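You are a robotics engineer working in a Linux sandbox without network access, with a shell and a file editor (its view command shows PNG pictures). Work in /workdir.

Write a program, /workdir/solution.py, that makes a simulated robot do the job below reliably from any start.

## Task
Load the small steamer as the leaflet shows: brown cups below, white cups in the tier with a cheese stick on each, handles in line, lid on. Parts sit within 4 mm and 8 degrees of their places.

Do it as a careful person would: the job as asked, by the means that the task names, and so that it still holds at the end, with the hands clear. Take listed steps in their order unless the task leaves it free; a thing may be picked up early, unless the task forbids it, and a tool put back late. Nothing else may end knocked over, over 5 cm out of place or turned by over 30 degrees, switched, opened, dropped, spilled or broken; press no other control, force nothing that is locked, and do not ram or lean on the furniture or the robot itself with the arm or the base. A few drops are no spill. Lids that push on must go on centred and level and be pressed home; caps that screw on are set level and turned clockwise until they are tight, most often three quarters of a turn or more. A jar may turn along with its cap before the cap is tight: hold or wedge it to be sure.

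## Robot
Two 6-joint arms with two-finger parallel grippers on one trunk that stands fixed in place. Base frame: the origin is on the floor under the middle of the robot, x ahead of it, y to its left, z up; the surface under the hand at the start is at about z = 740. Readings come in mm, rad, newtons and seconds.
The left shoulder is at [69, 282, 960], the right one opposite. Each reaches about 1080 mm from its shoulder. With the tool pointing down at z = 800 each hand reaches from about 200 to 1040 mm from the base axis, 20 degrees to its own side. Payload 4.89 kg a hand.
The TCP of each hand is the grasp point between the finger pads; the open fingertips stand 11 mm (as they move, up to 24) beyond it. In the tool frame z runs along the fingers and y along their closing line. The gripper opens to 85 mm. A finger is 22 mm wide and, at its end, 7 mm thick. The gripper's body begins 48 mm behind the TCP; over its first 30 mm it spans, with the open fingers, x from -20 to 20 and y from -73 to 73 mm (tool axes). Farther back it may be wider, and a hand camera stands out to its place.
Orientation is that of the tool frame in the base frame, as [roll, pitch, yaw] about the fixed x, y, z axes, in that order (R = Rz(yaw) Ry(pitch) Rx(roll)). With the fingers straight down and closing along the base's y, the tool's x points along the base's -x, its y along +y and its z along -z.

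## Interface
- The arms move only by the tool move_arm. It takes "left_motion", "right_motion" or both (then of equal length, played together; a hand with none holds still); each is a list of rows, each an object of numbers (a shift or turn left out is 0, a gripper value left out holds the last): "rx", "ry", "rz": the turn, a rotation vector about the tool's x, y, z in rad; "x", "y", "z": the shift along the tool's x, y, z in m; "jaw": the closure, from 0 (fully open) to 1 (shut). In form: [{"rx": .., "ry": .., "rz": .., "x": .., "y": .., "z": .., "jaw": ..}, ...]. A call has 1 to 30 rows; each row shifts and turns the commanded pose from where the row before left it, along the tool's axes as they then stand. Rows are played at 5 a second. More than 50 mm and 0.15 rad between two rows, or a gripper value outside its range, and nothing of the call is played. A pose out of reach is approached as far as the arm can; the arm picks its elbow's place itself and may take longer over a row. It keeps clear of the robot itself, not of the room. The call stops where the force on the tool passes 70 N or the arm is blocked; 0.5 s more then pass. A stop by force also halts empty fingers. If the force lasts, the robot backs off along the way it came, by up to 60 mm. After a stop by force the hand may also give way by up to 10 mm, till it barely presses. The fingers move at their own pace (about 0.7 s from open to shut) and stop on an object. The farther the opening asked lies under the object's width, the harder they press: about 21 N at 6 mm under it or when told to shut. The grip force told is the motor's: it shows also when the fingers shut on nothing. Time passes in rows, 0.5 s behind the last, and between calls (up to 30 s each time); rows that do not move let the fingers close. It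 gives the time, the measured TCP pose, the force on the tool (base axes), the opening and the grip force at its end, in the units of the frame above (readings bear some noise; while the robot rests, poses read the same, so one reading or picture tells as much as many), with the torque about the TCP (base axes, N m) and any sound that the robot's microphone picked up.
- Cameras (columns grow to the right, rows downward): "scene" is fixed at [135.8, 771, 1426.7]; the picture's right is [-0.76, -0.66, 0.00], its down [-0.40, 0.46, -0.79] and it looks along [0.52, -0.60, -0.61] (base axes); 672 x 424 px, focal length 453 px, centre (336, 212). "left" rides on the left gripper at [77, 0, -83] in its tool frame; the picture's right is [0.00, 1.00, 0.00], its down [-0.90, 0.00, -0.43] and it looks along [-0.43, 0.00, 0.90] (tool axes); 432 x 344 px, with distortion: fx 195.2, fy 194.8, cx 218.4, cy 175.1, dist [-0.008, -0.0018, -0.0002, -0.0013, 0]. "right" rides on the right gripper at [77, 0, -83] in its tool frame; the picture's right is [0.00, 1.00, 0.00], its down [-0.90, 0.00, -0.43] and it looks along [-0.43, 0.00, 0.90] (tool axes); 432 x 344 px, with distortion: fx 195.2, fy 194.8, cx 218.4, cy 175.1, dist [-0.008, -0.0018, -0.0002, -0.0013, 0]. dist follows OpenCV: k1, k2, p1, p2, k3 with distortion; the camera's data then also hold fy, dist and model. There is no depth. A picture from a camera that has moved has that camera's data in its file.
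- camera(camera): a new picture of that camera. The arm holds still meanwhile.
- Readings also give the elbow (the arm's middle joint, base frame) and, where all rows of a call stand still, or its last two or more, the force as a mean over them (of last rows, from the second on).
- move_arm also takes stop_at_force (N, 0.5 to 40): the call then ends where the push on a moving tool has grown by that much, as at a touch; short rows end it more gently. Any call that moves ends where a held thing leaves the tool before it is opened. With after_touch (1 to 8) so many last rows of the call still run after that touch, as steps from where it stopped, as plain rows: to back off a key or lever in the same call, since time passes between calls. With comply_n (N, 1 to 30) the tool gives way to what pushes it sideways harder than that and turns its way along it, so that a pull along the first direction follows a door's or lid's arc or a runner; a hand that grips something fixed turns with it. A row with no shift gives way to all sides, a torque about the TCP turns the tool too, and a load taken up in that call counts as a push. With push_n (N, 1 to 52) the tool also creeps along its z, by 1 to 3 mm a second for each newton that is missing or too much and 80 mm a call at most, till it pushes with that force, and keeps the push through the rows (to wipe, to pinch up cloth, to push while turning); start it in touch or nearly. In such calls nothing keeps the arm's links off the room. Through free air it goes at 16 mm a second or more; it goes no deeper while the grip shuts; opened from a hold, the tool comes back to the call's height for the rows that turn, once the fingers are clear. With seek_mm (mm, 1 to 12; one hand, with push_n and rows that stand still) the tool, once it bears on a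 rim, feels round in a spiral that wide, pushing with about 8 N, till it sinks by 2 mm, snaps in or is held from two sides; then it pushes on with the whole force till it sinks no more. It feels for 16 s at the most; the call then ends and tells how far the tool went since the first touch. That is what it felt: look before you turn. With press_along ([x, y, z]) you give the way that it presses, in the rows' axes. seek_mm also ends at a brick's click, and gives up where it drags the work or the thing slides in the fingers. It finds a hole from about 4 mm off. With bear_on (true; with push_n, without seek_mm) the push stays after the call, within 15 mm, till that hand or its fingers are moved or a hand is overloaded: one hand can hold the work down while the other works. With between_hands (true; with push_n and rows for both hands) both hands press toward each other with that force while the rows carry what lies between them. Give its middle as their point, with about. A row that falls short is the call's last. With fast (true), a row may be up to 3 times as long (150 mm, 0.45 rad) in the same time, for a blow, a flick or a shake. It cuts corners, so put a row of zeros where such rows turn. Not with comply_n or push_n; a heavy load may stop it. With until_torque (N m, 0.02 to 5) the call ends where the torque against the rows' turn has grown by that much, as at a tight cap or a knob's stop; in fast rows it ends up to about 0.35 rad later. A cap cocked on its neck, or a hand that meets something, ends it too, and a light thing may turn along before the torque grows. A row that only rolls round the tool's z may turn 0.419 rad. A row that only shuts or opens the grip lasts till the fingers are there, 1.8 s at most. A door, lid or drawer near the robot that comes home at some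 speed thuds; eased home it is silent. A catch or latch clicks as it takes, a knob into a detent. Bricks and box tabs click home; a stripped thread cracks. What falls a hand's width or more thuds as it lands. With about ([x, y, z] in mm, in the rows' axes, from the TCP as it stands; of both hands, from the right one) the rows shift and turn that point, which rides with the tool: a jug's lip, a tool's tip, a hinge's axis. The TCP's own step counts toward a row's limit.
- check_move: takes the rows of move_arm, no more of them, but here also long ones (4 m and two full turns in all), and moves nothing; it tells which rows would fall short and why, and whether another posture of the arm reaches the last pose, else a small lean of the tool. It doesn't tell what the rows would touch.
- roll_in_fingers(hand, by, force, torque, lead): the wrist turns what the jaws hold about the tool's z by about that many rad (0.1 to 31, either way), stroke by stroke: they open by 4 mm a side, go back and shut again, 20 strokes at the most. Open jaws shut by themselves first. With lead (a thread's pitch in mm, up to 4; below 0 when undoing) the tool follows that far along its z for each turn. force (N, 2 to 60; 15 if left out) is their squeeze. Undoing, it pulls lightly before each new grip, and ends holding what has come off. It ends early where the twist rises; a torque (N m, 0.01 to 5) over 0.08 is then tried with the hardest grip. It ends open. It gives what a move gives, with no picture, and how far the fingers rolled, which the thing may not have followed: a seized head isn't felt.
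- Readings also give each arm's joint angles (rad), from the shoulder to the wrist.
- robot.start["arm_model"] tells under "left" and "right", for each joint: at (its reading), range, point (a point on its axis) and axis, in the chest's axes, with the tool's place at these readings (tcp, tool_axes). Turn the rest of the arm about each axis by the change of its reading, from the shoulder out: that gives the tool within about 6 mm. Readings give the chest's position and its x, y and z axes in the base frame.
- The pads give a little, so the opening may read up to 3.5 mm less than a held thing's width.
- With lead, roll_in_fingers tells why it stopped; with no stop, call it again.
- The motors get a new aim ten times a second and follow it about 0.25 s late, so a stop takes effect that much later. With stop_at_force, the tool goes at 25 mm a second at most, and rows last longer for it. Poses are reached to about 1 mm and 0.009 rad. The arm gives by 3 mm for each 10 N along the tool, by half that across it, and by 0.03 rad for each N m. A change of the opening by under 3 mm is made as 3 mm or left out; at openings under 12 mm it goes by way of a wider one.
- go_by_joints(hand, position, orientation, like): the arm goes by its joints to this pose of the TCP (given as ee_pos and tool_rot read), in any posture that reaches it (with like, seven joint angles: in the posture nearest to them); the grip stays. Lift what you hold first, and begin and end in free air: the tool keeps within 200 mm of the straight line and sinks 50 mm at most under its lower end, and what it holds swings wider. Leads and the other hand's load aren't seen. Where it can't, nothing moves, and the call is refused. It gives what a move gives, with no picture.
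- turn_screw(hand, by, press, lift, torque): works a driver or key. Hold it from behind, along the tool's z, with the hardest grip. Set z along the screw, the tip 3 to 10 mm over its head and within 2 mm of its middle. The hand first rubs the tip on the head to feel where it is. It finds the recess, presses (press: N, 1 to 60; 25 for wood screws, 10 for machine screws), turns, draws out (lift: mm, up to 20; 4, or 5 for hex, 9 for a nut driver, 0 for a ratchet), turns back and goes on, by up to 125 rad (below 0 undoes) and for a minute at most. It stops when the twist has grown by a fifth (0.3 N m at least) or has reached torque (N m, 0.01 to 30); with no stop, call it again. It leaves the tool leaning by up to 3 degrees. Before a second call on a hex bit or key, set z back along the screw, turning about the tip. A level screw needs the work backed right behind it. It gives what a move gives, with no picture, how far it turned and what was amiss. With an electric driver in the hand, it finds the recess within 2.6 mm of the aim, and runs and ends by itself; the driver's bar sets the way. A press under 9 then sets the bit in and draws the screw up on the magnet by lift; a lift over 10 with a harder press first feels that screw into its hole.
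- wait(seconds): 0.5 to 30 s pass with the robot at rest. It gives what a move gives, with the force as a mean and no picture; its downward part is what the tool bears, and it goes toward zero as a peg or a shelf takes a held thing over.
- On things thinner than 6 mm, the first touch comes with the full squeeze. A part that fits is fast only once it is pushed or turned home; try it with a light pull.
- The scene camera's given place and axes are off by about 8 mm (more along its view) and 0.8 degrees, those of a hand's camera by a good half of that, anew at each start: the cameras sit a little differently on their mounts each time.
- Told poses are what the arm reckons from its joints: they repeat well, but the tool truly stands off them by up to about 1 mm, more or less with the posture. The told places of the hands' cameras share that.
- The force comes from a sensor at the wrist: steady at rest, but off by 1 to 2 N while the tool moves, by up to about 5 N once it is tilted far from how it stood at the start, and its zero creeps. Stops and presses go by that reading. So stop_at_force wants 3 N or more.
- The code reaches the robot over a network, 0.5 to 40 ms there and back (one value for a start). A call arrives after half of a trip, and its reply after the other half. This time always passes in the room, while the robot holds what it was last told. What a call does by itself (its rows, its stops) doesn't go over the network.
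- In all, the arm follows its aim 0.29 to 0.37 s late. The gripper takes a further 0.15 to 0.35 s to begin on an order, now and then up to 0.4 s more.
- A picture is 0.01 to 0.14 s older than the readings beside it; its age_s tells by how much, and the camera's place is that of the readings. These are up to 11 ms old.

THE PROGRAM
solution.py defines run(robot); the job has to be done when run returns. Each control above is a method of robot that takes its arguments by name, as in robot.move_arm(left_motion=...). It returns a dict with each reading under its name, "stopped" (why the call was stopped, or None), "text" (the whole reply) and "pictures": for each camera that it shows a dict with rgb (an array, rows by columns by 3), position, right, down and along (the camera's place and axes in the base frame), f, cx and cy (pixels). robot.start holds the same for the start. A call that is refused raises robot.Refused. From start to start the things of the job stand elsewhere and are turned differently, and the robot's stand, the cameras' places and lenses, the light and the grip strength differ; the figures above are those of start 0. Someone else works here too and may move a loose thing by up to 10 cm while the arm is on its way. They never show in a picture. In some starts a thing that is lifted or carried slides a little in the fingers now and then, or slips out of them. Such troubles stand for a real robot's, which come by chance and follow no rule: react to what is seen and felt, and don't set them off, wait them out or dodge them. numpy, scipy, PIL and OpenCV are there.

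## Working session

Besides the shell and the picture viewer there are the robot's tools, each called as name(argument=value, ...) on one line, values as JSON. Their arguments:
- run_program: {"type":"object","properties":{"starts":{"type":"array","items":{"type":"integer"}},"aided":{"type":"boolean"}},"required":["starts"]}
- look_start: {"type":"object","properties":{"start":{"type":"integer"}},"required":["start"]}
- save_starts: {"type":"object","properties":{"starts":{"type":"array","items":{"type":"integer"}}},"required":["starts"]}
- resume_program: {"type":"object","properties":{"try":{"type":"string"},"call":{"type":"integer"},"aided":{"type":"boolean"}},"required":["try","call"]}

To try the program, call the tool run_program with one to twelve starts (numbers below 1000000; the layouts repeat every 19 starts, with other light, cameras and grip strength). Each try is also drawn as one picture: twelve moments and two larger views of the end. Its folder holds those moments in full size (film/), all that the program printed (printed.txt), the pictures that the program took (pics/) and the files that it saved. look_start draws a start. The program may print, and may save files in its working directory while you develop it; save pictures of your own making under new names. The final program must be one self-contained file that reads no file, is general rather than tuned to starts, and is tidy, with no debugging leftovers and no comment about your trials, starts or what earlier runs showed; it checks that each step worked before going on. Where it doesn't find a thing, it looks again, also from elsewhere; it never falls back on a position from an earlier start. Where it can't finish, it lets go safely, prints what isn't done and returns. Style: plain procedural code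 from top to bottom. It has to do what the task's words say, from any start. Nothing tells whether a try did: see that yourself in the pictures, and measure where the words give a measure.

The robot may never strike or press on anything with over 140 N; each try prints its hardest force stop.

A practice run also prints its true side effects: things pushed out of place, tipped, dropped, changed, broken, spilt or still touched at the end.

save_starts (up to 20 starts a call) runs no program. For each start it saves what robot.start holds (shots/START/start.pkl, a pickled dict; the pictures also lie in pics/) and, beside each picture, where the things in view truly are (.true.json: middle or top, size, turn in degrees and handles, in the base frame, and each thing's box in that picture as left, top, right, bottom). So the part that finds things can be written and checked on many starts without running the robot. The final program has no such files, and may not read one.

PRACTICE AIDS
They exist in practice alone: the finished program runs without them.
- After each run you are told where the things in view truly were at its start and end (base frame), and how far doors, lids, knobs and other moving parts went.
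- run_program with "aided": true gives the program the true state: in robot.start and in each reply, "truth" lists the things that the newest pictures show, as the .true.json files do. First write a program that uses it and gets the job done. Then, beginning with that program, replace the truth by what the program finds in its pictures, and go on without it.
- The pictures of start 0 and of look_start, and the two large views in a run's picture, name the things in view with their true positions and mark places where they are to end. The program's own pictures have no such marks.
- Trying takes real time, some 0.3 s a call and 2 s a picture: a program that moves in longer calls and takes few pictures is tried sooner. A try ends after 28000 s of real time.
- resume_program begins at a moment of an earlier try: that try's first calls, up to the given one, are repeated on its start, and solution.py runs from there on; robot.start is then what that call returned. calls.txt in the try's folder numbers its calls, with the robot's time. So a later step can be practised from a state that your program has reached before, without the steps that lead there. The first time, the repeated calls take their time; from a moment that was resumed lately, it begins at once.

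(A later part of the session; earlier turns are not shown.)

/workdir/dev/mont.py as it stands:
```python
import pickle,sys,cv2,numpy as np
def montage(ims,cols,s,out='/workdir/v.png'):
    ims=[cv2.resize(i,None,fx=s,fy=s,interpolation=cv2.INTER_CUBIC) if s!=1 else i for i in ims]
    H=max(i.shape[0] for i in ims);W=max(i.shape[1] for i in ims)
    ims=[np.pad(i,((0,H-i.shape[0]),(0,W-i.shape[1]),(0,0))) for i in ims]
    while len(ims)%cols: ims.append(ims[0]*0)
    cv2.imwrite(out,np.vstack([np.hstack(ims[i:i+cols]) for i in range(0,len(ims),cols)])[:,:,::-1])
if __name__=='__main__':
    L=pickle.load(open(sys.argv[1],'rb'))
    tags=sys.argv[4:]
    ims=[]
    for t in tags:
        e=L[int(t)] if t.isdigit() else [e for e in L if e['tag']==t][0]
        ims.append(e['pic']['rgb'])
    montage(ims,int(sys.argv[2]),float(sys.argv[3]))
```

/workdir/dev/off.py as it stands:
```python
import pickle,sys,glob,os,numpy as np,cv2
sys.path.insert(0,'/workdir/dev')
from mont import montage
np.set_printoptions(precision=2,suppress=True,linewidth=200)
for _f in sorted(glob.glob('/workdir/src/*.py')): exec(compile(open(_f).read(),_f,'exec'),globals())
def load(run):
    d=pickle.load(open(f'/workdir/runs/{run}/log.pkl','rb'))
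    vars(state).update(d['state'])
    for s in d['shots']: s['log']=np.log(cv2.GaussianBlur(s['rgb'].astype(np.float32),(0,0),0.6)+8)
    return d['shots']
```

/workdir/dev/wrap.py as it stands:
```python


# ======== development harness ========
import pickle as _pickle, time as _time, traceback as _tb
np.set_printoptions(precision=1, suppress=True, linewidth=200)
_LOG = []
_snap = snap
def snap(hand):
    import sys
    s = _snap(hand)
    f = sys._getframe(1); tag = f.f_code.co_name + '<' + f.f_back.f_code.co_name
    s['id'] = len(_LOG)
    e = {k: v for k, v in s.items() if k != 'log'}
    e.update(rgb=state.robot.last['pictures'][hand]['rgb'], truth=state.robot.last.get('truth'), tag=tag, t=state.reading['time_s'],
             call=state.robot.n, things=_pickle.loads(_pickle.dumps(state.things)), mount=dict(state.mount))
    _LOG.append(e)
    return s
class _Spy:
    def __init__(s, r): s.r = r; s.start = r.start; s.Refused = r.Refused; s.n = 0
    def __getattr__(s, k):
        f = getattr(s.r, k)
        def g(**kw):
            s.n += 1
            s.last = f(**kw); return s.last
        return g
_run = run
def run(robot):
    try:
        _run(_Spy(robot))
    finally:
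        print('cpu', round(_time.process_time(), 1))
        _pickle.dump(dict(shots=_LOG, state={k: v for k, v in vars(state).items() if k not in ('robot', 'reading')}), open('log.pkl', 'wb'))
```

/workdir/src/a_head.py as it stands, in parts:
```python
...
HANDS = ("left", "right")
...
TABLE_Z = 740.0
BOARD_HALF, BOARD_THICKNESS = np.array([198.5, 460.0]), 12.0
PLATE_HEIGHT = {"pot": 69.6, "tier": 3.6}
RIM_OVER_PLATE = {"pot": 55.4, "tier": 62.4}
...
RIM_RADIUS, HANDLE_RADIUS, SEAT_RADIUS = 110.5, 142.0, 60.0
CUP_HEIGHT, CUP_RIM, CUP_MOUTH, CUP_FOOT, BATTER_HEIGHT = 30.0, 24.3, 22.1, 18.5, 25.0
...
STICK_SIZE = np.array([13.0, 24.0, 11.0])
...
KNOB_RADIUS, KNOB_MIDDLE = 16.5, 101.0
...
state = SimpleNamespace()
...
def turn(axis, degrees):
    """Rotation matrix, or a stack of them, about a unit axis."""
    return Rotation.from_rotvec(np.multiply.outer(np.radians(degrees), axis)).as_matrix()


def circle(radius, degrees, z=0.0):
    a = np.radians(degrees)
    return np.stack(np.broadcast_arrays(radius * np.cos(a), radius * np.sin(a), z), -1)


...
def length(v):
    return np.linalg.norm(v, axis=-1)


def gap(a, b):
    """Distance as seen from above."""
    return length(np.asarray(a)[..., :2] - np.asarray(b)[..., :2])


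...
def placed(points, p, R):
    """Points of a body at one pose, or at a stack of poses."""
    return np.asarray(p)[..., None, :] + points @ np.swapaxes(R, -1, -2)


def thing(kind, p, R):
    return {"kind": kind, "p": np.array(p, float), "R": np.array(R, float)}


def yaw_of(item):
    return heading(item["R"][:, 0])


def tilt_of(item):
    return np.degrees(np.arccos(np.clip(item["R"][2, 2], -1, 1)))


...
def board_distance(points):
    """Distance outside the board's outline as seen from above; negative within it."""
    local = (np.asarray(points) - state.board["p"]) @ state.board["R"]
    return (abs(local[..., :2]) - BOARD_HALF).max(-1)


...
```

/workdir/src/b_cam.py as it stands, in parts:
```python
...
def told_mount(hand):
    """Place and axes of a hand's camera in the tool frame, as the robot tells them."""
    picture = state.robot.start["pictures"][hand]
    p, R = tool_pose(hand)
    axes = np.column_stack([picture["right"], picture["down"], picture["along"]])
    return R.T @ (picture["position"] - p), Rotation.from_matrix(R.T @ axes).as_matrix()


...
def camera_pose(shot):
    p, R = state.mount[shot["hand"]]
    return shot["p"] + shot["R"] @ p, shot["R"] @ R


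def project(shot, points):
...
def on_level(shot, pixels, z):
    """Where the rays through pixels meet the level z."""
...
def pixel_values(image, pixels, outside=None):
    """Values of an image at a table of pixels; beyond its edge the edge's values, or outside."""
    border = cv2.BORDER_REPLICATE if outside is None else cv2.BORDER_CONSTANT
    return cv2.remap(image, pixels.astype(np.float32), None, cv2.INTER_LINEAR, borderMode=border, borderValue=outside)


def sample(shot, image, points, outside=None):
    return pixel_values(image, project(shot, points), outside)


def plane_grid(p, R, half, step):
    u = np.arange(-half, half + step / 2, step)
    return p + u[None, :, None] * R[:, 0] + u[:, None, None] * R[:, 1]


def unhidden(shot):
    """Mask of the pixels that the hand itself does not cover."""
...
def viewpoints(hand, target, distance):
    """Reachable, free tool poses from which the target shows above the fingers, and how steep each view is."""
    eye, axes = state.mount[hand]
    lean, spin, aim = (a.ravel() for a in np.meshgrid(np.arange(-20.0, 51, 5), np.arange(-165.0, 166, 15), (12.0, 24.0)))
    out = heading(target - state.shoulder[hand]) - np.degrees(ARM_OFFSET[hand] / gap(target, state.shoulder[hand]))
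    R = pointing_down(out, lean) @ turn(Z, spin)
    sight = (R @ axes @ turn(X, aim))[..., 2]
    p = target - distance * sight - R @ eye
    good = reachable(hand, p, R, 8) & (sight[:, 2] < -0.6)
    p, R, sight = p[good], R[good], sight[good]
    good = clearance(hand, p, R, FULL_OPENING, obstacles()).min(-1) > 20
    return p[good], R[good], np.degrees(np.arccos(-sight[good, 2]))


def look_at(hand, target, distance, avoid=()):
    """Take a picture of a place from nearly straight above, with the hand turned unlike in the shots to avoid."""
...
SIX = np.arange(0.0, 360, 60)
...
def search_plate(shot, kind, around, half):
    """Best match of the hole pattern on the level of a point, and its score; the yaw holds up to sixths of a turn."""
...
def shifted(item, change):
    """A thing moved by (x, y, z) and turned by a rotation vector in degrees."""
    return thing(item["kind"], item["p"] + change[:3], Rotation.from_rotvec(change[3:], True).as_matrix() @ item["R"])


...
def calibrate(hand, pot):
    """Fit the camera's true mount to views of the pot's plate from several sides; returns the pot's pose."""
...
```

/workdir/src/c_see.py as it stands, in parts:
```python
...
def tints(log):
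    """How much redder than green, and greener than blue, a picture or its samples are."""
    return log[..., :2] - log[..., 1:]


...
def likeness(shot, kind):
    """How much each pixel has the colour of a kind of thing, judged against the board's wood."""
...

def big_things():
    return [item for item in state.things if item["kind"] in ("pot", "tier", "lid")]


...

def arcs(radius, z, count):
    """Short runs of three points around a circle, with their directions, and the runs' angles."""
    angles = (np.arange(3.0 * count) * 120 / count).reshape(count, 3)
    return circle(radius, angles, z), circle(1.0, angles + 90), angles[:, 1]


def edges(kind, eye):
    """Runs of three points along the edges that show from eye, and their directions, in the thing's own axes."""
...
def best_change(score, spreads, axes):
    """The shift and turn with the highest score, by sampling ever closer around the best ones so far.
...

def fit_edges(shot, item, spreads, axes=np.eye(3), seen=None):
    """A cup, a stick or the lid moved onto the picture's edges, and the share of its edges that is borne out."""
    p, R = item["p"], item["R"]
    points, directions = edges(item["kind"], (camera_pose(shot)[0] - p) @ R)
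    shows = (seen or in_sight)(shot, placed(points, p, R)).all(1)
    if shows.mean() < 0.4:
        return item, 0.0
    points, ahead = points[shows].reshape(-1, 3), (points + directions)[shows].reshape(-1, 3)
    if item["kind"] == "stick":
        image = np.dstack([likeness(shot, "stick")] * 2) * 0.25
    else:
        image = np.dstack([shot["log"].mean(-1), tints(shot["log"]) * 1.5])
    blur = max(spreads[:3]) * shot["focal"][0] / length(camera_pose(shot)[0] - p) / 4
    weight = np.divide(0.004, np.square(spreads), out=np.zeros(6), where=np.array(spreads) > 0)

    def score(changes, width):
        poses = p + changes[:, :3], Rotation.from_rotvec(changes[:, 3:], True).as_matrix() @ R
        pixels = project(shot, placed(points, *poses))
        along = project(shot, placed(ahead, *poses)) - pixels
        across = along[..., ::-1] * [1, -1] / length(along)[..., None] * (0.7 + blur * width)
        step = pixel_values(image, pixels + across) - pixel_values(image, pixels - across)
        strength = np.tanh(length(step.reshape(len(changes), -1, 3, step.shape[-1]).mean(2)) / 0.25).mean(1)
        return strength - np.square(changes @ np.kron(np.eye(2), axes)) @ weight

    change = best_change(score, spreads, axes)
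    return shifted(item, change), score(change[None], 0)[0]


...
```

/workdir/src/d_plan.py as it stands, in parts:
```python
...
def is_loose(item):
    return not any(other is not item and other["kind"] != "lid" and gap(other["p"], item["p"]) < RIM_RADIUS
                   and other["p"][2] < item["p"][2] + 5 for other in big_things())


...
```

```bash
cd /workdir && python - <<'E'
s=open('src/b_cam.py').read()
s=s.replace('''    lean, spin, aim = (a.ravel() for a in np.meshgrid(np.arange(-20.0, 51, 5), np.arange(-165.0, 166, 15), (12.0, 24.0)))''','''    lean, spin = (a.ravel() for a in np.meshgrid(np.arange(-20.0, 51, 5), np.arange(-165.0, 166, 15)))''')
s=s.replace("turn(X, aim)","turn(X, 13.0)")
open('src/b_cam.py','w').write(s)

s=open('src/c_see.py').read()
a=s.index("def fit_edges"); 
s=s[:a]+'''def fit_edges(shot, item, spreads, axes=np.eye(3), held=False):
    """A cup, a stick or the lid moved onto the picture's edges, and how strong these are, from 0 to 1."""
    p, R, eye = item["p"], item["R"], camera_pose(shot)[0]
    points, directions = edges(item["kind"], (eye - p) @ R)
    shows = in_sight(shot, placed(points, p, R), [] if held else walls(item)).all(1)
    if shows.mean() < 0.25:
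        return item, 0.0
    points, ahead = points[shows].reshape(-1, 3), (points + directions)[shows].reshape(-1, 3)
    if item["kind"] == "stick":
        image = likeness(shot, "stick")
    else:
        image = np.dstack([shot["log"].mean(-1), tints(shot["log"]) * 1.5])
    blur = max(spreads[:3]) * shot["focal"][0] / length(eye - p) * (1 if item["kind"] == "stick" else 0.25)
    doubt = np.divide(0.004, np.square(spreads), out=np.zeros(6), where=np.array(spreads) > 0)

    def score(changes, width):
        poses = shifted(item, changes)
        pixels = project(shot, placed(points, poses["p"], poses["R"]))
        along = project(shot, placed(ahead, poses["p"], poses["R"])) - pixels
        inward = along[..., ::-1] * [1, -1] / length(along)[..., None] * (0.7 + blur * width)
        inward *= np.sign((inward * (project(shot, middle_of(poses))[:, None] - pixels)).sum(-1, keepdims=True))
        step = pixel_values(image, pixels + inward) - pixel_values(image, pixels - inward)
        if item["kind"] != "stick":
            step = np.tanh(length(step.reshape(len(changes), -1, 3, 3).mean(2)) / 0.25)
        return step.mean(1) - np.square(changes @ np.kron(np.eye(2), axes)) @ doubt

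    change = best_change(score, spreads, axes)
    return shifted(item, change), score(change[None], 0)[0]


# ---------------------------------------------------------------- finding things

def middle_of(item):
    return item["p"] + item["R"][..., 2] * {"stick": STICK_SIZE[2], "lid": 0}.get(item["kind"], CUP_HEIGHT) / 2


def floor_under(place):
    """Height of what a small thing stands on there: the steamer's upper plate, the board or the table."""
    plates = [item["p"][2] for item in known("pot", "tier") if gap(place, item["p"]) < RIM_RADIUS]
    return max(plates + [state.board["p"][2] if board_distance(place) < 1 else state.table])


def resting(kind, place, yaw, tilt=0.0):
    """A cup or a stick at rest with its middle over a place."""
    R = turn(Z, yaw) @ turn(Y, tilt)
    p = np.array([*place[:2], floor_under(place) + CUP_FOOT * np.sin(np.radians(tilt))])
    p[:2] -= R[:2, 2] * CUP_HEIGHT / 2
    return thing(kind, p, R)


def find_board(shots, around):
    """The board's pose: where its outline holds the most wood and the least of the green table."""
    step, best = 4.0, (-np.inf, None)
    woodness = [np.clip(np.dstack([tints(shot["log"])[..., 0] * 8, np.ones(shot["log"].shape[:2])]), -1, 1)
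                * unhidden(shot)[..., None] for shot in shots]
    for yaw in np.arange(-8.0, 8.5, 1):
        grid = plane_grid(around, turn(Z, yaw), 700, step)
        total = sum(sample(shot, image, grid, 0) for shot, image in zip(shots, woodness))
        inside = cv2.boxFilter(total[..., 0] / (total[..., 1] + 0.1), -1, tuple(int(n) // 2 * 2 + 1 for n in 2 * BOARD_HALF / step),
                               borderType=cv2.BORDER_CONSTANT)
        _, score, _, (col, row) = cv2.minMaxLoc(np.where(gap(grid, around) < 260, inside, -1))
        if score > best[0]:
            best = (score, thing("board", grid[row, col], turn(Z, yaw)))
    return best[1]


def wood_tint(shots):
    spots = np.array([[(x, y, 0) for x in np.linspace(-0.9, 0.9, 15) for y in np.linspace(-0.9, 0.9, 35)]])
    spots = placed(spots * np.append(BOARD_HALF, 0), state.board["p"], state.board["R"])
    tint = np.vstack([tints(sample(shot, shot["log"], spots))[in_sight(shot, spots, [])] for shot in shots])
    return np.median(tint[(tint[:, 0] > 0.03) & (tint[:, 1] > 0.12)], 0)


def find_vessel(kind, shots, z, levels=(0,)):
    """The best match of a vessel's plate in any of the pictures, if it is a clear one."""
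    matches = [search_plate(shot, kind, on_level(shot, shot["centre"], z + level)[0], 280)
               for shot in shots for level in levels]
    score, vessel = max(matches, key=lambda match: match[0])
    return vessel if score > 0.2 else None


def find_lid(shots):
    """The lid on the board, by its black knob and its circles, if it shows clearly."""
    fits = [(None, 0.35)]
    for shot in shots:
        grid = plane_grid(state.board["p"] + KNOB_MIDDLE * Z, np.eye(3), 520, 3.0)
        light = sample(shot, shot["log"], grid).mean(-1)
        dark = cv2.GaussianBlur(light, (0, 0), 9) - cv2.GaussianBlur(light, (0, 0), 3)
        dark *= cv2.erode(sample(shot, unhidden(shot), grid, 0), np.ones((9, 9))) * (board_distance(grid) < 0)
        for vessel in known("pot", "tier"):
            dark *= gap(grid, vessel["p"]) > 1.8 * RIM_RADIUS
        for _ in range(3):
            knob = grid[np.unravel_index(dark.argmax(), dark.shape)]
            fits.append(fit_edges(shot, thing("lid", knob - KNOB_MIDDLE * Z, np.eye(3)), [4, 4, 0, 0, 0, 0]))
            dark *= gap(grid, knob) > 40
    return max(fits, key=lambda fit: fit[1])[0]


def colour_share(shot, item):
    """How much of a cup or a stick has its colour."""
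    if item["kind"] == "stick":
        points = np.array([(x, y, 8) for x in (-3, 3) for y in (-8, 0, 8)])
    else:
        heights = [25] if tilt_of(item) < 45 else [5, 15, 25]
        points = np.vstack([circle(radius, SIX, z) for radius in (8, 16) for z in heights])
    return sample(shot, likeness(shot, item["kind"]), placed(points, item["p"], item["R"])[None]).mean()


def shows_whole(shot, item):
    """Whether a cup or a stick would be in plain view, near enough and not seen from the side."""
    middle, eye = middle_of(item), camera_pose(shot)[0]
    around = circle(16 if item["kind"] == "stick" else 28, np.arange(0, 360, 30), np.array([[-5], [10]]))
    return gap(middle, eye) < min(260, 1.2 * (eye[2] - middle[2])) and in_sight(shot, middle + around, walls()).all()


def coloured_places(shot, kind):
    """Middles of the patches on and beside the board that have the colour and the size of a kind of thing."""
    height, radius = (8, 6) if kind == "stick" else (24, 18)
    grid = plane_grid(np.append(camera_pose(shot)[0][:2], state.board["p"][2] + height), np.eye(3), 290, 2.0)
    free = in_sight(shot, grid, walls()) & (board_distance(grid + 28 * X) < 30)
    for item in walls():
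        free &= gap(grid, item["p"]) > RIM_RADIUS + 3
    free &= sample(shot, shot["log"], grid).mean(-1) > 3.3
    disc = cv2.getStructuringElement(cv2.MORPH_ELLIPSE, (radius + 1, radius + 1)).astype(np.float32)
    share = cv2.filter2D(sample(shot, likeness(shot, kind), grid) * free, -1, disc / disc.sum())
    places = []
    while share.max() > 0.5 and len(places) < 20:
        peak = grid[np.unravel_index(share.argmax(), share.shape)]
        weight = np.maximum(share - 0.8 * share.max(), 0) * (gap(grid, peak) < 2.5 * radius)
        places.append(np.tensordot(weight, grid, 2) / weight.sum())
        share[gap(grid, peak) < 2 * radius + 10] = 0
    return places


def identify(shot, kind, place):
    """The cup or the stick that explains the picture at a place, if any."""
    if kind == "stick":
        item = max((fit_edges(shot, resting(kind, place, yaw), [2, 2, 0, 0, 0, 30]) for yaw in (0, 90)),
                   key=lambda fit: fit[1])[0]
        spreads, needed = [1.5, 1.5, 0, 0, 0, 8], 0.3
    else:
        item, _ = fit_edges(shot, resting(kind, place, 0), [4, 4, 0, 0, 0, 0])
        spreads, needed = [2, 2, 0, 0, 0, 0], 0.5
    item, strength = fit_edges(shot, resting(kind, middle_of(item), yaw_of(item)), spreads)
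    return item if strength > needed and colour_share(shot, item) > 0.4 else None
'''
s=s.replace(s[s.index("def big_things"):s.index("def arcs")],'''def walls(without=None):
    return [item for item in known("pot", "tier", "lid") if item is not without and
            (without is None or without["kind"] != "lid")]


def in_sight(shot, points, hiding):
    """Which of a table of points are in the picture, and hidden neither by the hand nor by the given big things."""
    eye = camera_pose(shot)[0]
    seen = sample(shot, unhidden(shot), points, 0) > 0.99
    for item in hiding:
        top = item["p"][2] + RIM_OVER_PLATE.get(item["kind"], 40)
        share = np.clip((top - points[..., 2:]) / (eye[2] - points[..., 2:]), 0, 1)
        within = gap(np.linspace(points, points + (eye - points) * share, 5), item["p"]) < RIM_RADIUS
        seen &= within.all(0) | ~within.any(0)
    return seen


''')
open('src/c_see.py','w').write(s)

s=open('src/b_cam.py').read()
s=s.replace('''    """A thing moved by (x, y, z) and turned by a rotation vector in degrees."""
    return thing(item["kind"], item["p"] + change[:3], Rotation.from_rotvec(change[3:], True).as_matrix() @ item["R"])''','''    """A thing moved by (x, y, z) and turned by a rotation vector in degrees; or a stack of such."""
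    spin = Rotation.from_rotvec(change[..., 3:], degrees=True).as_matrix()
    return thing(item["kind"], item["p"] + change[..., :3], spin @ item["R"])''')
open('src/b_cam.py','w').write(s)
s=open('src/a_head.py').read()
s=s.replace('''def yaw_of(item):''','''def known(*kinds):
    return [item for item in state.things if item["kind"] in kinds]


def yaw_of(item):''')
open('src/a_head.py','w').write(s)
s=open('src/d_plan.py').read()
s=s.replace("big_things()",'known("pot", "tier")').replace(' and other["kind"] != "lid"','')
open('src/d_plan.py','w').write(s)
E
cat > dev/x6.py <<'E'

def run(robot):
    state.robot, state.reading = robot, robot.start
    state.shoulder = {h: np.add(robot.start["arm_model"][h]["point"][0], robot.start["chest position"]) for h in HANDS}
    state.mount = {h: told_mount(h) for h in HANDS}
    state.table = TABLE_Z
    state.board = thing("board", [750, 0, TABLE_Z + BOARD_THICKNESS], np.eye(3))
    state.things = []
    shots = [look_at(h, np.array([800.0, y, 752]), 400) for h, y in (("left", 170), ("right", -170))]
    pot = find_vessel("pot", shots, 752 + PLATE_HEIGHT["pot"], (-16, -8, 0, 8, 16))
    state.things.append(pot)
    state.board = find_board(shots, np.append(pot["p"][:2] - [66, 0], 752))
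    print(pot["p"], state.board["p"], yaw_of(state.board))
    for hand in ("right", "left"):
        pot.update(calibrate(hand, pot))
        print(hand, pot["p"], round(yaw_of(pot),1), state.mount[hand][0])
    for along in (345, 115, -115, -345):
        place = state.board["p"] + state.board["R"] @ [-100, along, 0]
        shots.append(look_at("left" if along > 0 else "right", place, 350))
    state.board = find_board(shots, state.board["p"])
    state.wood = {h: wood_tint([s for s in shots if s["hand"] == h]) for h in HANDS}
    tier = find_vessel("tier", shots[:4], 752 + PLATE_HEIGHT["tier"]); state.things.append(tier)
    lid = find_lid(shots); state.things.append(lid)
    print(state.board["p"], yaw_of(state.board), tier and tier["p"], lid and lid["p"], state.wood)
    for t in robot.start["truth"]:
        if t["tilt"] > 20:
            for d in (230, 160): look_at("left" if t["centre"][1] > 0 else "right", np.array(t["centre"]), d)
    look_at("right", lid["p"] + 50 * Z, 250)
E
cat src/a_head.py src/b_cam.py src/c_see.py dev/x6.py dev/wrap.py > solution.py
```

```text
(no output)
```

run_program(starts=[6,8,5,10,3], aided=true)

```text
start 6: the program ran to its end; ended at 109 s after 49 calls; force stops 0; side effects: none; picture: runs/008_start6/film.png
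truly, at the start (base frame, mm): small steamer pot middle [876.0, -22.0, 814.0], turned -90.0 degrees; small steamer tier middle [879.0, 293.0, 785.0], turned -68.0 degrees; small steamer lid middle [936.0, -316.0, 806.0], turned -86.0 degrees; brown batter cup middle [651.0, 223.0, 767.0], turned -90.0 degrees; white batter cup middle [712.0, -181.0, 767.0], turned -135.0 degrees; cheese stick middle [690.0, 147.0, 757.0], turned 65.0 degrees; brown batter cup middle [651.0, 303.0, 767.0], turned -90.0 degrees; white batter cup middle [581.0, -346.0, 761.0], turned 90.0 degrees; cheese stick middle [645.0, 160.0, 757.0], turned -142.0 degrees; brown batter cup middle [651.0, 383.0, 767.0], turned -90.0 degrees; white batter cup middle [665.0, -430.0, 767.0], turned -86.0 degrees; cheese stick middle [732.0, -25.0, 757.0], turned 97.0 degrees; brown batter cup middle [729.0, 223.0, 767.0], turned -90.0 degrees; white batter cup middle [612.0, -142.0, 767.0], turned 132.0 degrees; cheese stick middle [788.0, -324.0, 757.0], turned 108.0 degrees; brown batter cup middle [729.0, 303.0, 767.0], turned -90.0 degrees
truly, at the end (base frame, mm): small steamer pot middle [876.0, -22.0, 814.0], turned -90.0 degrees; small steamer tier middle [879.0, 293.0, 785.0], turned -68.0 degrees; small steamer lid middle [936.0, -316.0, 806.0], turned -86.0 degrees; brown batter cup middle [651.0, 223.0, 767.0], turned -90.0 degrees; white batter cup middle [712.0, -181.0, 767.0], turned -135.0 degrees; cheese stick middle [690.0, 147.0, 757.0], turned 65.0 degrees; brown batter cup middle [651.0, 303.0, 767.0], turned -90.0 degrees; white batter cup middle [581.0, -346.0, 761.0], turned 90.0 degrees; cheese stick middle [645.0, 160.0, 757.0], turned -142.0 degrees; brown batter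 cup middle [651.0, 383.0, 767.0], turned -90.0 degrees; white batter cup middle [665.0, -430.0, 767.0], turned -86.0 degrees; cheese stick middle [732.0, -25.0, 757.0], turned 97.0 degrees; brown batter cup middle [729.0, 223.0, 767.0], turned -90.0 degrees; white batter cup middle [612.0, -142.0, 767.0], turned 132.0 degrees; cheese stick middle [788.0, -324.0, 757.0], turned 108.0 degrees; brown batter cup middle [729.0, 303.0, 767.0], turned -90.0 degrees
[876.9 -18.5 821.6] [810.9 -10.5 752. ] 0.0
right [876.4 -21.2 819.5] 90.0 [ 79.3  -2.1 -84.7]
left [876.5 -21.6 820.2] 89.6 [ 75.4   2.1 -74.2]
[810.9 -18.5 752. ] 0.0 [879.  291.3 755.6] [ 933.9 -313.9  752. ] {'left': array([0.2, 0.3], dtype=float32), 'right': array([0.2, 0.3], dtype=float32)}
cpu 8.6

start 8: the program ran to its end; ended at 97 s after 43 calls; force stops 0; side effects: none; picture: runs/008_start8/film.png
truly, at the start (base frame, mm): small steamer pot middle [776.0, 78.0, 814.0], turned -90.0 degrees; small steamer tier middle [779.0, 393.0, 785.0], turned -68.0 degrees; small steamer lid middle [776.0, -248.0, 806.0], turned -178.0 degrees; brown batter cup middle [551.0, 323.0, 767.0], turned -90.0 degrees; white batter cup middle [515.0, 46.0, 767.0], turned 60.0 degrees; cheese stick middle [561.0, 174.0, 757.0], turned -41.0 degrees; brown batter cup middle [551.0, 403.0, 767.0], turned -90.0 degrees; white batter cup middle [551.0, -247.0, 767.0], turned -90.0 degrees; cheese stick middle [555.0, 273.0, 757.0], turned -130.0 degrees; brown batter cup middle [551.0, 483.0, 767.0], turned -90.0 degrees; white batter cup middle [515.0, -51.0, 767.0], turned 47.0 degrees; cheese stick middle [576.0, -26.0, 757.0], turned -118.0 degrees; brown batter cup middle [629.0, 323.0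, 767.0], turned -90.0 degrees; white batter cup middle [591.0, -160.0, 767.0], turned 165.0 degrees; cheese stick middle [609.0, 52.0, 757.0], turned 172.0 degrees; brown batter cup middle [629.0, 403.0, 767.0], turned -90.0 degrees
truly, at the end (base frame, mm): small steamer pot middle [776.0, 78.0, 814.0], turned -90.0 degrees; small steamer tier middle [779.0, 393.0, 785.0], turned -68.0 degrees; small steamer lid middle [776.0, -248.0, 806.0], turned -178.0 degrees; brown batter cup middle [551.0, 323.0, 767.0], turned -90.0 degrees; white batter cup middle [515.0, 46.0, 767.0], turned 60.0 degrees; cheese stick middle [561.0, 174.0, 757.0], turned -41.0 degrees; brown batter cup middle [551.0, 403.0, 767.0], turned -90.0 degrees; cheese stick middle [555.0, 273.0, 757.0], turned -130.0 degrees; brown batter cup middle [551.0, 483.0, 767.0], turned -90.0 degrees; white batter cup middle [515.0, -51.0, 767.0], turned 47.0 degrees; cheese stick middle [576.0, -26.0, 757.0], turned -118.0 degrees; brown batter cup middle [629.0, 323.0, 767.0], turned -90.0 degrees; white batter cup middle [591.0, -160.0, 767.0], turned 165.0 degrees; cheese stick middle [609.0, 52.0, 757.0], turned 172.0 degrees; brown batter cup middle [629.0, 403.0, 767.0], turned -90.0 degrees; white batter cup middle [487.0, -172.0, 761.0], turned -74.0 degrees
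[774.1  78.4 813.6] [712.1  78.4 752. ] 0.0
right [775.7  78.6 822.1] 91.0 [ 74.9   2.4 -77.6]
left [776.   77.9 819.8] 89.1 [ 77.2  -1.8 -86.5]
[708.1  78.4 752. ] 0.0 [783.2 391.6 755.6] [ 777.5 -246.3  752. ] {'left': array([0.2, 0.3], dtype=float32), 'right': array([0.2, 0.3], dtype=float32)}
cpu 8.5

start 5: the program ran to its end; ended at 111 s after 52 calls; force stops 0; side effects: none; picture: runs/008_start5/film.png
truly, at the start (base frame, mm): small steamer pot middle [747.0, -11.0, 814.0], turned -180.0 degrees; small steamer tier middle [779.0, 293.0, 785.0], turned -68.0 degrees; small steamer lid middle [839.0, -285.0, 806.0], turned 171.0 degrees; brown batter cup middle [549.0, 190.0, 767.0], turned 42.0 degrees; white batter cup middle [517.0, -333.0, 767.0], turned 61.0 degrees; cheese stick middle [573.0, 103.0, 757.0], turned -86.0 degrees; brown batter cup middle [521.0, 290.0, 767.0], turned 130.0 degrees; white batter cup middle [594.0, -181.0, 767.0], turned 156.0 degrees; cheese stick middle [573.0, 53.0, 757.0], turned -96.0 degrees; brown batter cup middle [544.0, 379.0, 767.0], turned -40.0 degrees; white batter cup middle [529.0, -421.0, 767.0], turned 44.0 degrees; cheese stick middle [561.0, -102.0, 757.0], turned -13.0 degrees; brown batter cup middle [629.0, 223.0, 767.0], turned -90.0 degrees; white batter cup middle [649.0, -279.0, 767.0], turned 174.0 degrees; cheese stick middle [484.0, 91.0, 745.0], turned -88.0 degrees; brown batter cup middle [629.0, 303.0, 767.0], turned -90.0 degrees
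truly, at the end (base frame, mm): small steamer pot middle [747.0, -11.0, 814.0], turned -180.0 degrees; small steamer tier middle [779.0, 293.0, 785.0], turned -68.0 degrees; small steamer lid middle [839.0, -285.0, 806.0], turned 171.0 degrees; brown batter cup middle [549.0, 190.0, 767.0], turned 42.0 degrees; cheese stick middle [573.0, 103.0, 757.0], turned -86.0 degrees; brown batter cup middle [521.0, 290.0, 767.0], turned 130.0 degrees; cheese stick middle [573.0, 53.0, 757.0], turned -96.0 degrees; brown batter cup middle [544.0, 379.0, 767.0], turned -40.0 degrees; brown batter cup middle [629.0, 223.0, 767.0], turned -90.0 degrees; cheese stick middle [484.0, 91.0, 745.0], turned -88.0 degrees; cheese stick middle [529.0, -43.0, 757.0], turned -31.0 degrees; brown batter cup middle [629.0, 383.0, 767.0], turned -90.0 degrees; white batter cup middle [672.0, -439.0, 767.0], turned -4.0 degrees; cheese stick middle [525.0, -161.0, 757.0], turned 146.0 degrees; steamer board middle [711.0, -22.0, 746.0], turned -90.0 degrees; steamer cloth middle [1022.0, -585.0, 767.0], its own corners [[945.0, -532.0, 743.0], [911.0, -637.0, 742.0], [1056.0, -657.0, 740.0], [1050.0, -447.0, 787.0]], 25% lying open
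[743.4 -11.6 829.6] [709.4 -19.6 752. ] 0.0
right [746.9 -11.  822.5] 1.3 [ 75.2  -4.5 -79. ]
left [746.8 -11.1 821.2] 0.0 [ 72.4  -5.6 -78.8]
[709.4 -23.6 752. ] 0.0 [780.  291.9 755.6] [ 836.9 -281.4  752. ] {'left': array([0.1, 0.3], dtype=float32), 'right': array([0.2, 0.3], dtype=float32)}
cpu 8.8

start 10: the program ran to its end; ended at 107 s after 44 calls; force stops 0; side effects: none; picture: runs/008_start10/film.png
truly, at the start (base frame, mm): small steamer pot middle [926.0, 78.0, 814.0], turned -90.0 degrees; small steamer tier middle [929.0, 393.0, 785.0], turned -68.0 degrees; small steamer lid middle [929.0, -227.0, 806.0], turned -90.0 degrees; brown batter cup middle [693.0, 292.0, 767.0], turned 153.0 degrees; white batter cup middle [701.0, -167.0, 767.0], turned -90.0 degrees; cheese stick middle [713.0, 162.0, 757.0], turned 123.0 degrees; brown batter cup middle [701.0, 403.0, 767.0], turned -90.0 degrees; white batter cup middle [701.0, -247.0, 767.0], turned -90.0 degrees; cheese stick middle [771.0, 166.0, 757.0], turned 169.0 degrees; brown batter cup middle [701.0, 483.0, 767.0], turned -90.0 degrees; white batter cup middle [706.0, -351.0, 767.0], turned -33.0 degrees; cheese stick middle [667.0, -16.0, 757.0], turned 69.0 degrees; brown batter cup middle [779.0, 323.0, 767.0], turned -90.0 degrees; white batter cup middle [779.0, -167.0, 767.0], turned -90.0 degrees; cheese stick middle [781.0, 75.0, 757.0], turned 84.0 degrees; brown batter cup middle [779.0, 403.0, 767.0], turned -90.0 degrees
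truly, at the end (base frame, mm): small steamer pot middle [926.0, 78.0, 814.0], turned -90.0 degrees; small steamer tier middle [929.0, 393.0, 785.0], turned -68.0 degrees; small steamer lid middle [929.0, -227.0, 806.0], turned -90.0 degrees; brown batter cup middle [693.0, 292.0, 767.0], turned 153.0 degrees; white batter cup middle [701.0, -167.0, 767.0], turned -90.0 degrees; cheese stick middle [713.0, 162.0, 757.0], turned 123.0 degrees; brown batter cup middle [701.0, 403.0, 767.0], turned -90.0 degrees; white batter cup middle [701.0, -247.0, 767.0], turned -90.0 degrees; cheese stick middle [771.0, 166.0, 757.0], turned 169.0 degrees; brown batter cup middle [701.0, 483.0, 767.0], turned -90.0 degrees; white batter cup middle [706.0, -351.0, 767.0], turned -33.0 degrees; cheese stick middle [667.0, -16.0, 757.0], turned 69.0 degrees; brown batter cup middle [779.0, 323.0, 767.0], turned -90.0 degrees; white batter cup middle [779.0, -167.0, 767.0], turned -90.0 degrees; cheese stick middle [781.0, 75.0, 757.0], turned 84.0 degrees; brown batter cup middle [779.0, 403.0, 767.0], turned -90.0 degrees
[927.   71.9 813.6] [861.   75.9 752. ] 0.0
right [925.1  78.5 823. ] 89.9 [ 74.6  -0.3 -82.7]
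left [925.8  77.8 821. ] 89.6 [ 81.2   5.6 -91. ]
[861.   79.9 752. ] 0.0 [928.8 390.3 755.6] [ 928.1 -226.4  752. ] {'left': array([0.1, 0.2], dtype=float32), 'right': array([0.1, 0.2], dtype=float32)}
cpu 8.3

start 3: the program ran to its end; ended at 97 s after 43 calls; force stops 0; side effects: none; picture: runs/008_start3/film.png
truly, at the start (base frame, mm): small steamer pot middle [865.0, -72.0, 814.0], turned 177.0 degrees; small steamer tier middle [779.0, 293.0, 785.0], turned -68.0 degrees; small steamer lid middle [779.0, -327.0, 806.0], turned -90.0 degrees; brown batter cup middle [551.0, 223.0, 767.0], turned -90.0 degrees; white batter cup middle [554.0, -219.0, 767.0], turned -27.0 degrees; cheese stick middle [544.0, 33.0, 757.0], turned -114.0 degrees; brown batter cup middle [515.0, 91.0, 767.0], turned 15.0 degrees; white batter cup middle [529.0, -341.0, 767.0], turned -68.0 degrees; cheese stick middle [610.0, 70.0, 757.0], turned -163.0 degrees; brown batter cup middle [551.0, 383.0, 767.0], turned -90.0 degrees; white batter cup middle [553.0, -446.0, 767.0], turned 95.0 degrees; cheese stick middle [610.0, 1.0, 757.0], turned 169.0 degrees; brown batter cup middle [629.0, 223.0, 767.0], turned -90.0 degrees; white batter cup middle [532.0, -92.0, 767.0], turned -26.0 degrees; cheese stick middle [611.0, -92.0, 757.0], turned 77.0 degrees; brown batter cup middle [575.0, 303.0, 767.0], turned 111.0 degrees
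truly, at the end (base frame, mm): small steamer pot middle [865.0, -72.0, 814.0], turned 177.0 degrees; small steamer tier middle [779.0, 293.0, 785.0], turned -68.0 degrees; small steamer lid middle [779.0, -327.0, 806.0], turned -90.0 degrees; brown batter cup middle [551.0, 223.0, 767.0], turned -90.0 degrees; white batter cup middle [554.0, -219.0, 767.0], turned -27.0 degrees; cheese stick middle [544.0, 33.0, 757.0], turned -114.0 degrees; brown batter cup middle [515.0, 91.0, 767.0], turned 15.0 degrees; cheese stick middle [610.0, 70.0, 757.0], turned -163.0 degrees; brown batter cup middle [551.0, 383.0, 767.0], turned -90.0 degrees; cheese stick middle [610.0, 1.0, 757.0], turned 169.0 degrees; brown batter cup middle [629.0, 223.0, 767.0], turned -90.0 degrees; white batter cup middle [532.0, -92.0, 767.0], turned -26.0 degrees; cheese stick middle [611.0, -92.0, 757.0], turned 77.0 degrees; brown batter cup middle [575.0, 303.0, 767.0], turned 111.0 degrees; white batter cup middle [629.0, -347.0, 767.0], turned -90.0 degrees; cheese stick middle [664.0, -79.0, 757.0], turned -179.0 degrees
[866.5 -72.1 813.6] [708.5 -16.1 752. ] 0.0
right [865.5 -71.4 817.2] 176.1 [ 79.6   3.9 -84.4]
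left [865.1 -71.9 821.3] 176.3 [ 74.3   1.4 -78.2]
[708.5 -20.1 752. ] 0.0 [779.8 292.2 755.6] [ 776.3 -328.2  752. ] {'left': array([0.1, 0.2], dtype=float32), 'right': array([0.1, 0.2], dtype=float32)}
cpu 8.6
```

```bash
cd /workdir && cat >> dev/off.py <<'E'
def draw(im,s,it,col,sc=1):
    P,_=edges(it['kind'],(camera_pose(s)[0]-it['p'])@it['R'])
    for run in project(s,placed(P,it['p'],it['R'])):
        cv2.polylines(im,[np.round(((run+.5)*sc-.5)*16).astype(np.int32)],False,col,1,cv2.LINE_AA,4)
E
cat > t9.py <<'E'
exec(open('/workdir/dev/off.py').read())
ims=[]
for run in ('008_start6','008_start8','008_start5'):
  S=load(run); print([(s['id'],s['tag']) for s in S[13:]])
  for s in S[15:20][-4:] if run[-1]!='8' else S[14:18]:
    ims.append(s['rgb'])
montage(ims,4,1.1)
E
python t9.py
```

```text
[(13, 'look_at<calibrate'), (14, 'look_at<run'), (15, 'look_at<run'), (16, 'look_at<run'), (17, 'look_at<run'), (18, 'look_at<run'), (19, 'look_at<run'), (20, 'look_at<run')]
[(13, 'look_at<calibrate'), (14, 'look_at<run'), (15, 'look_at<run'), (16, 'look_at<run'), (17, 'look_at<run'), (18, 'look_at<run')]
[(13, 'look_at<calibrate'), (14, 'look_at<run'), (15, 'look_at<run'), (16, 'look_at<run'), (17, 'look_at<run'), (18, 'look_at<run'), (19, 'look_at<run'), (20, 'look_at<run')]
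```

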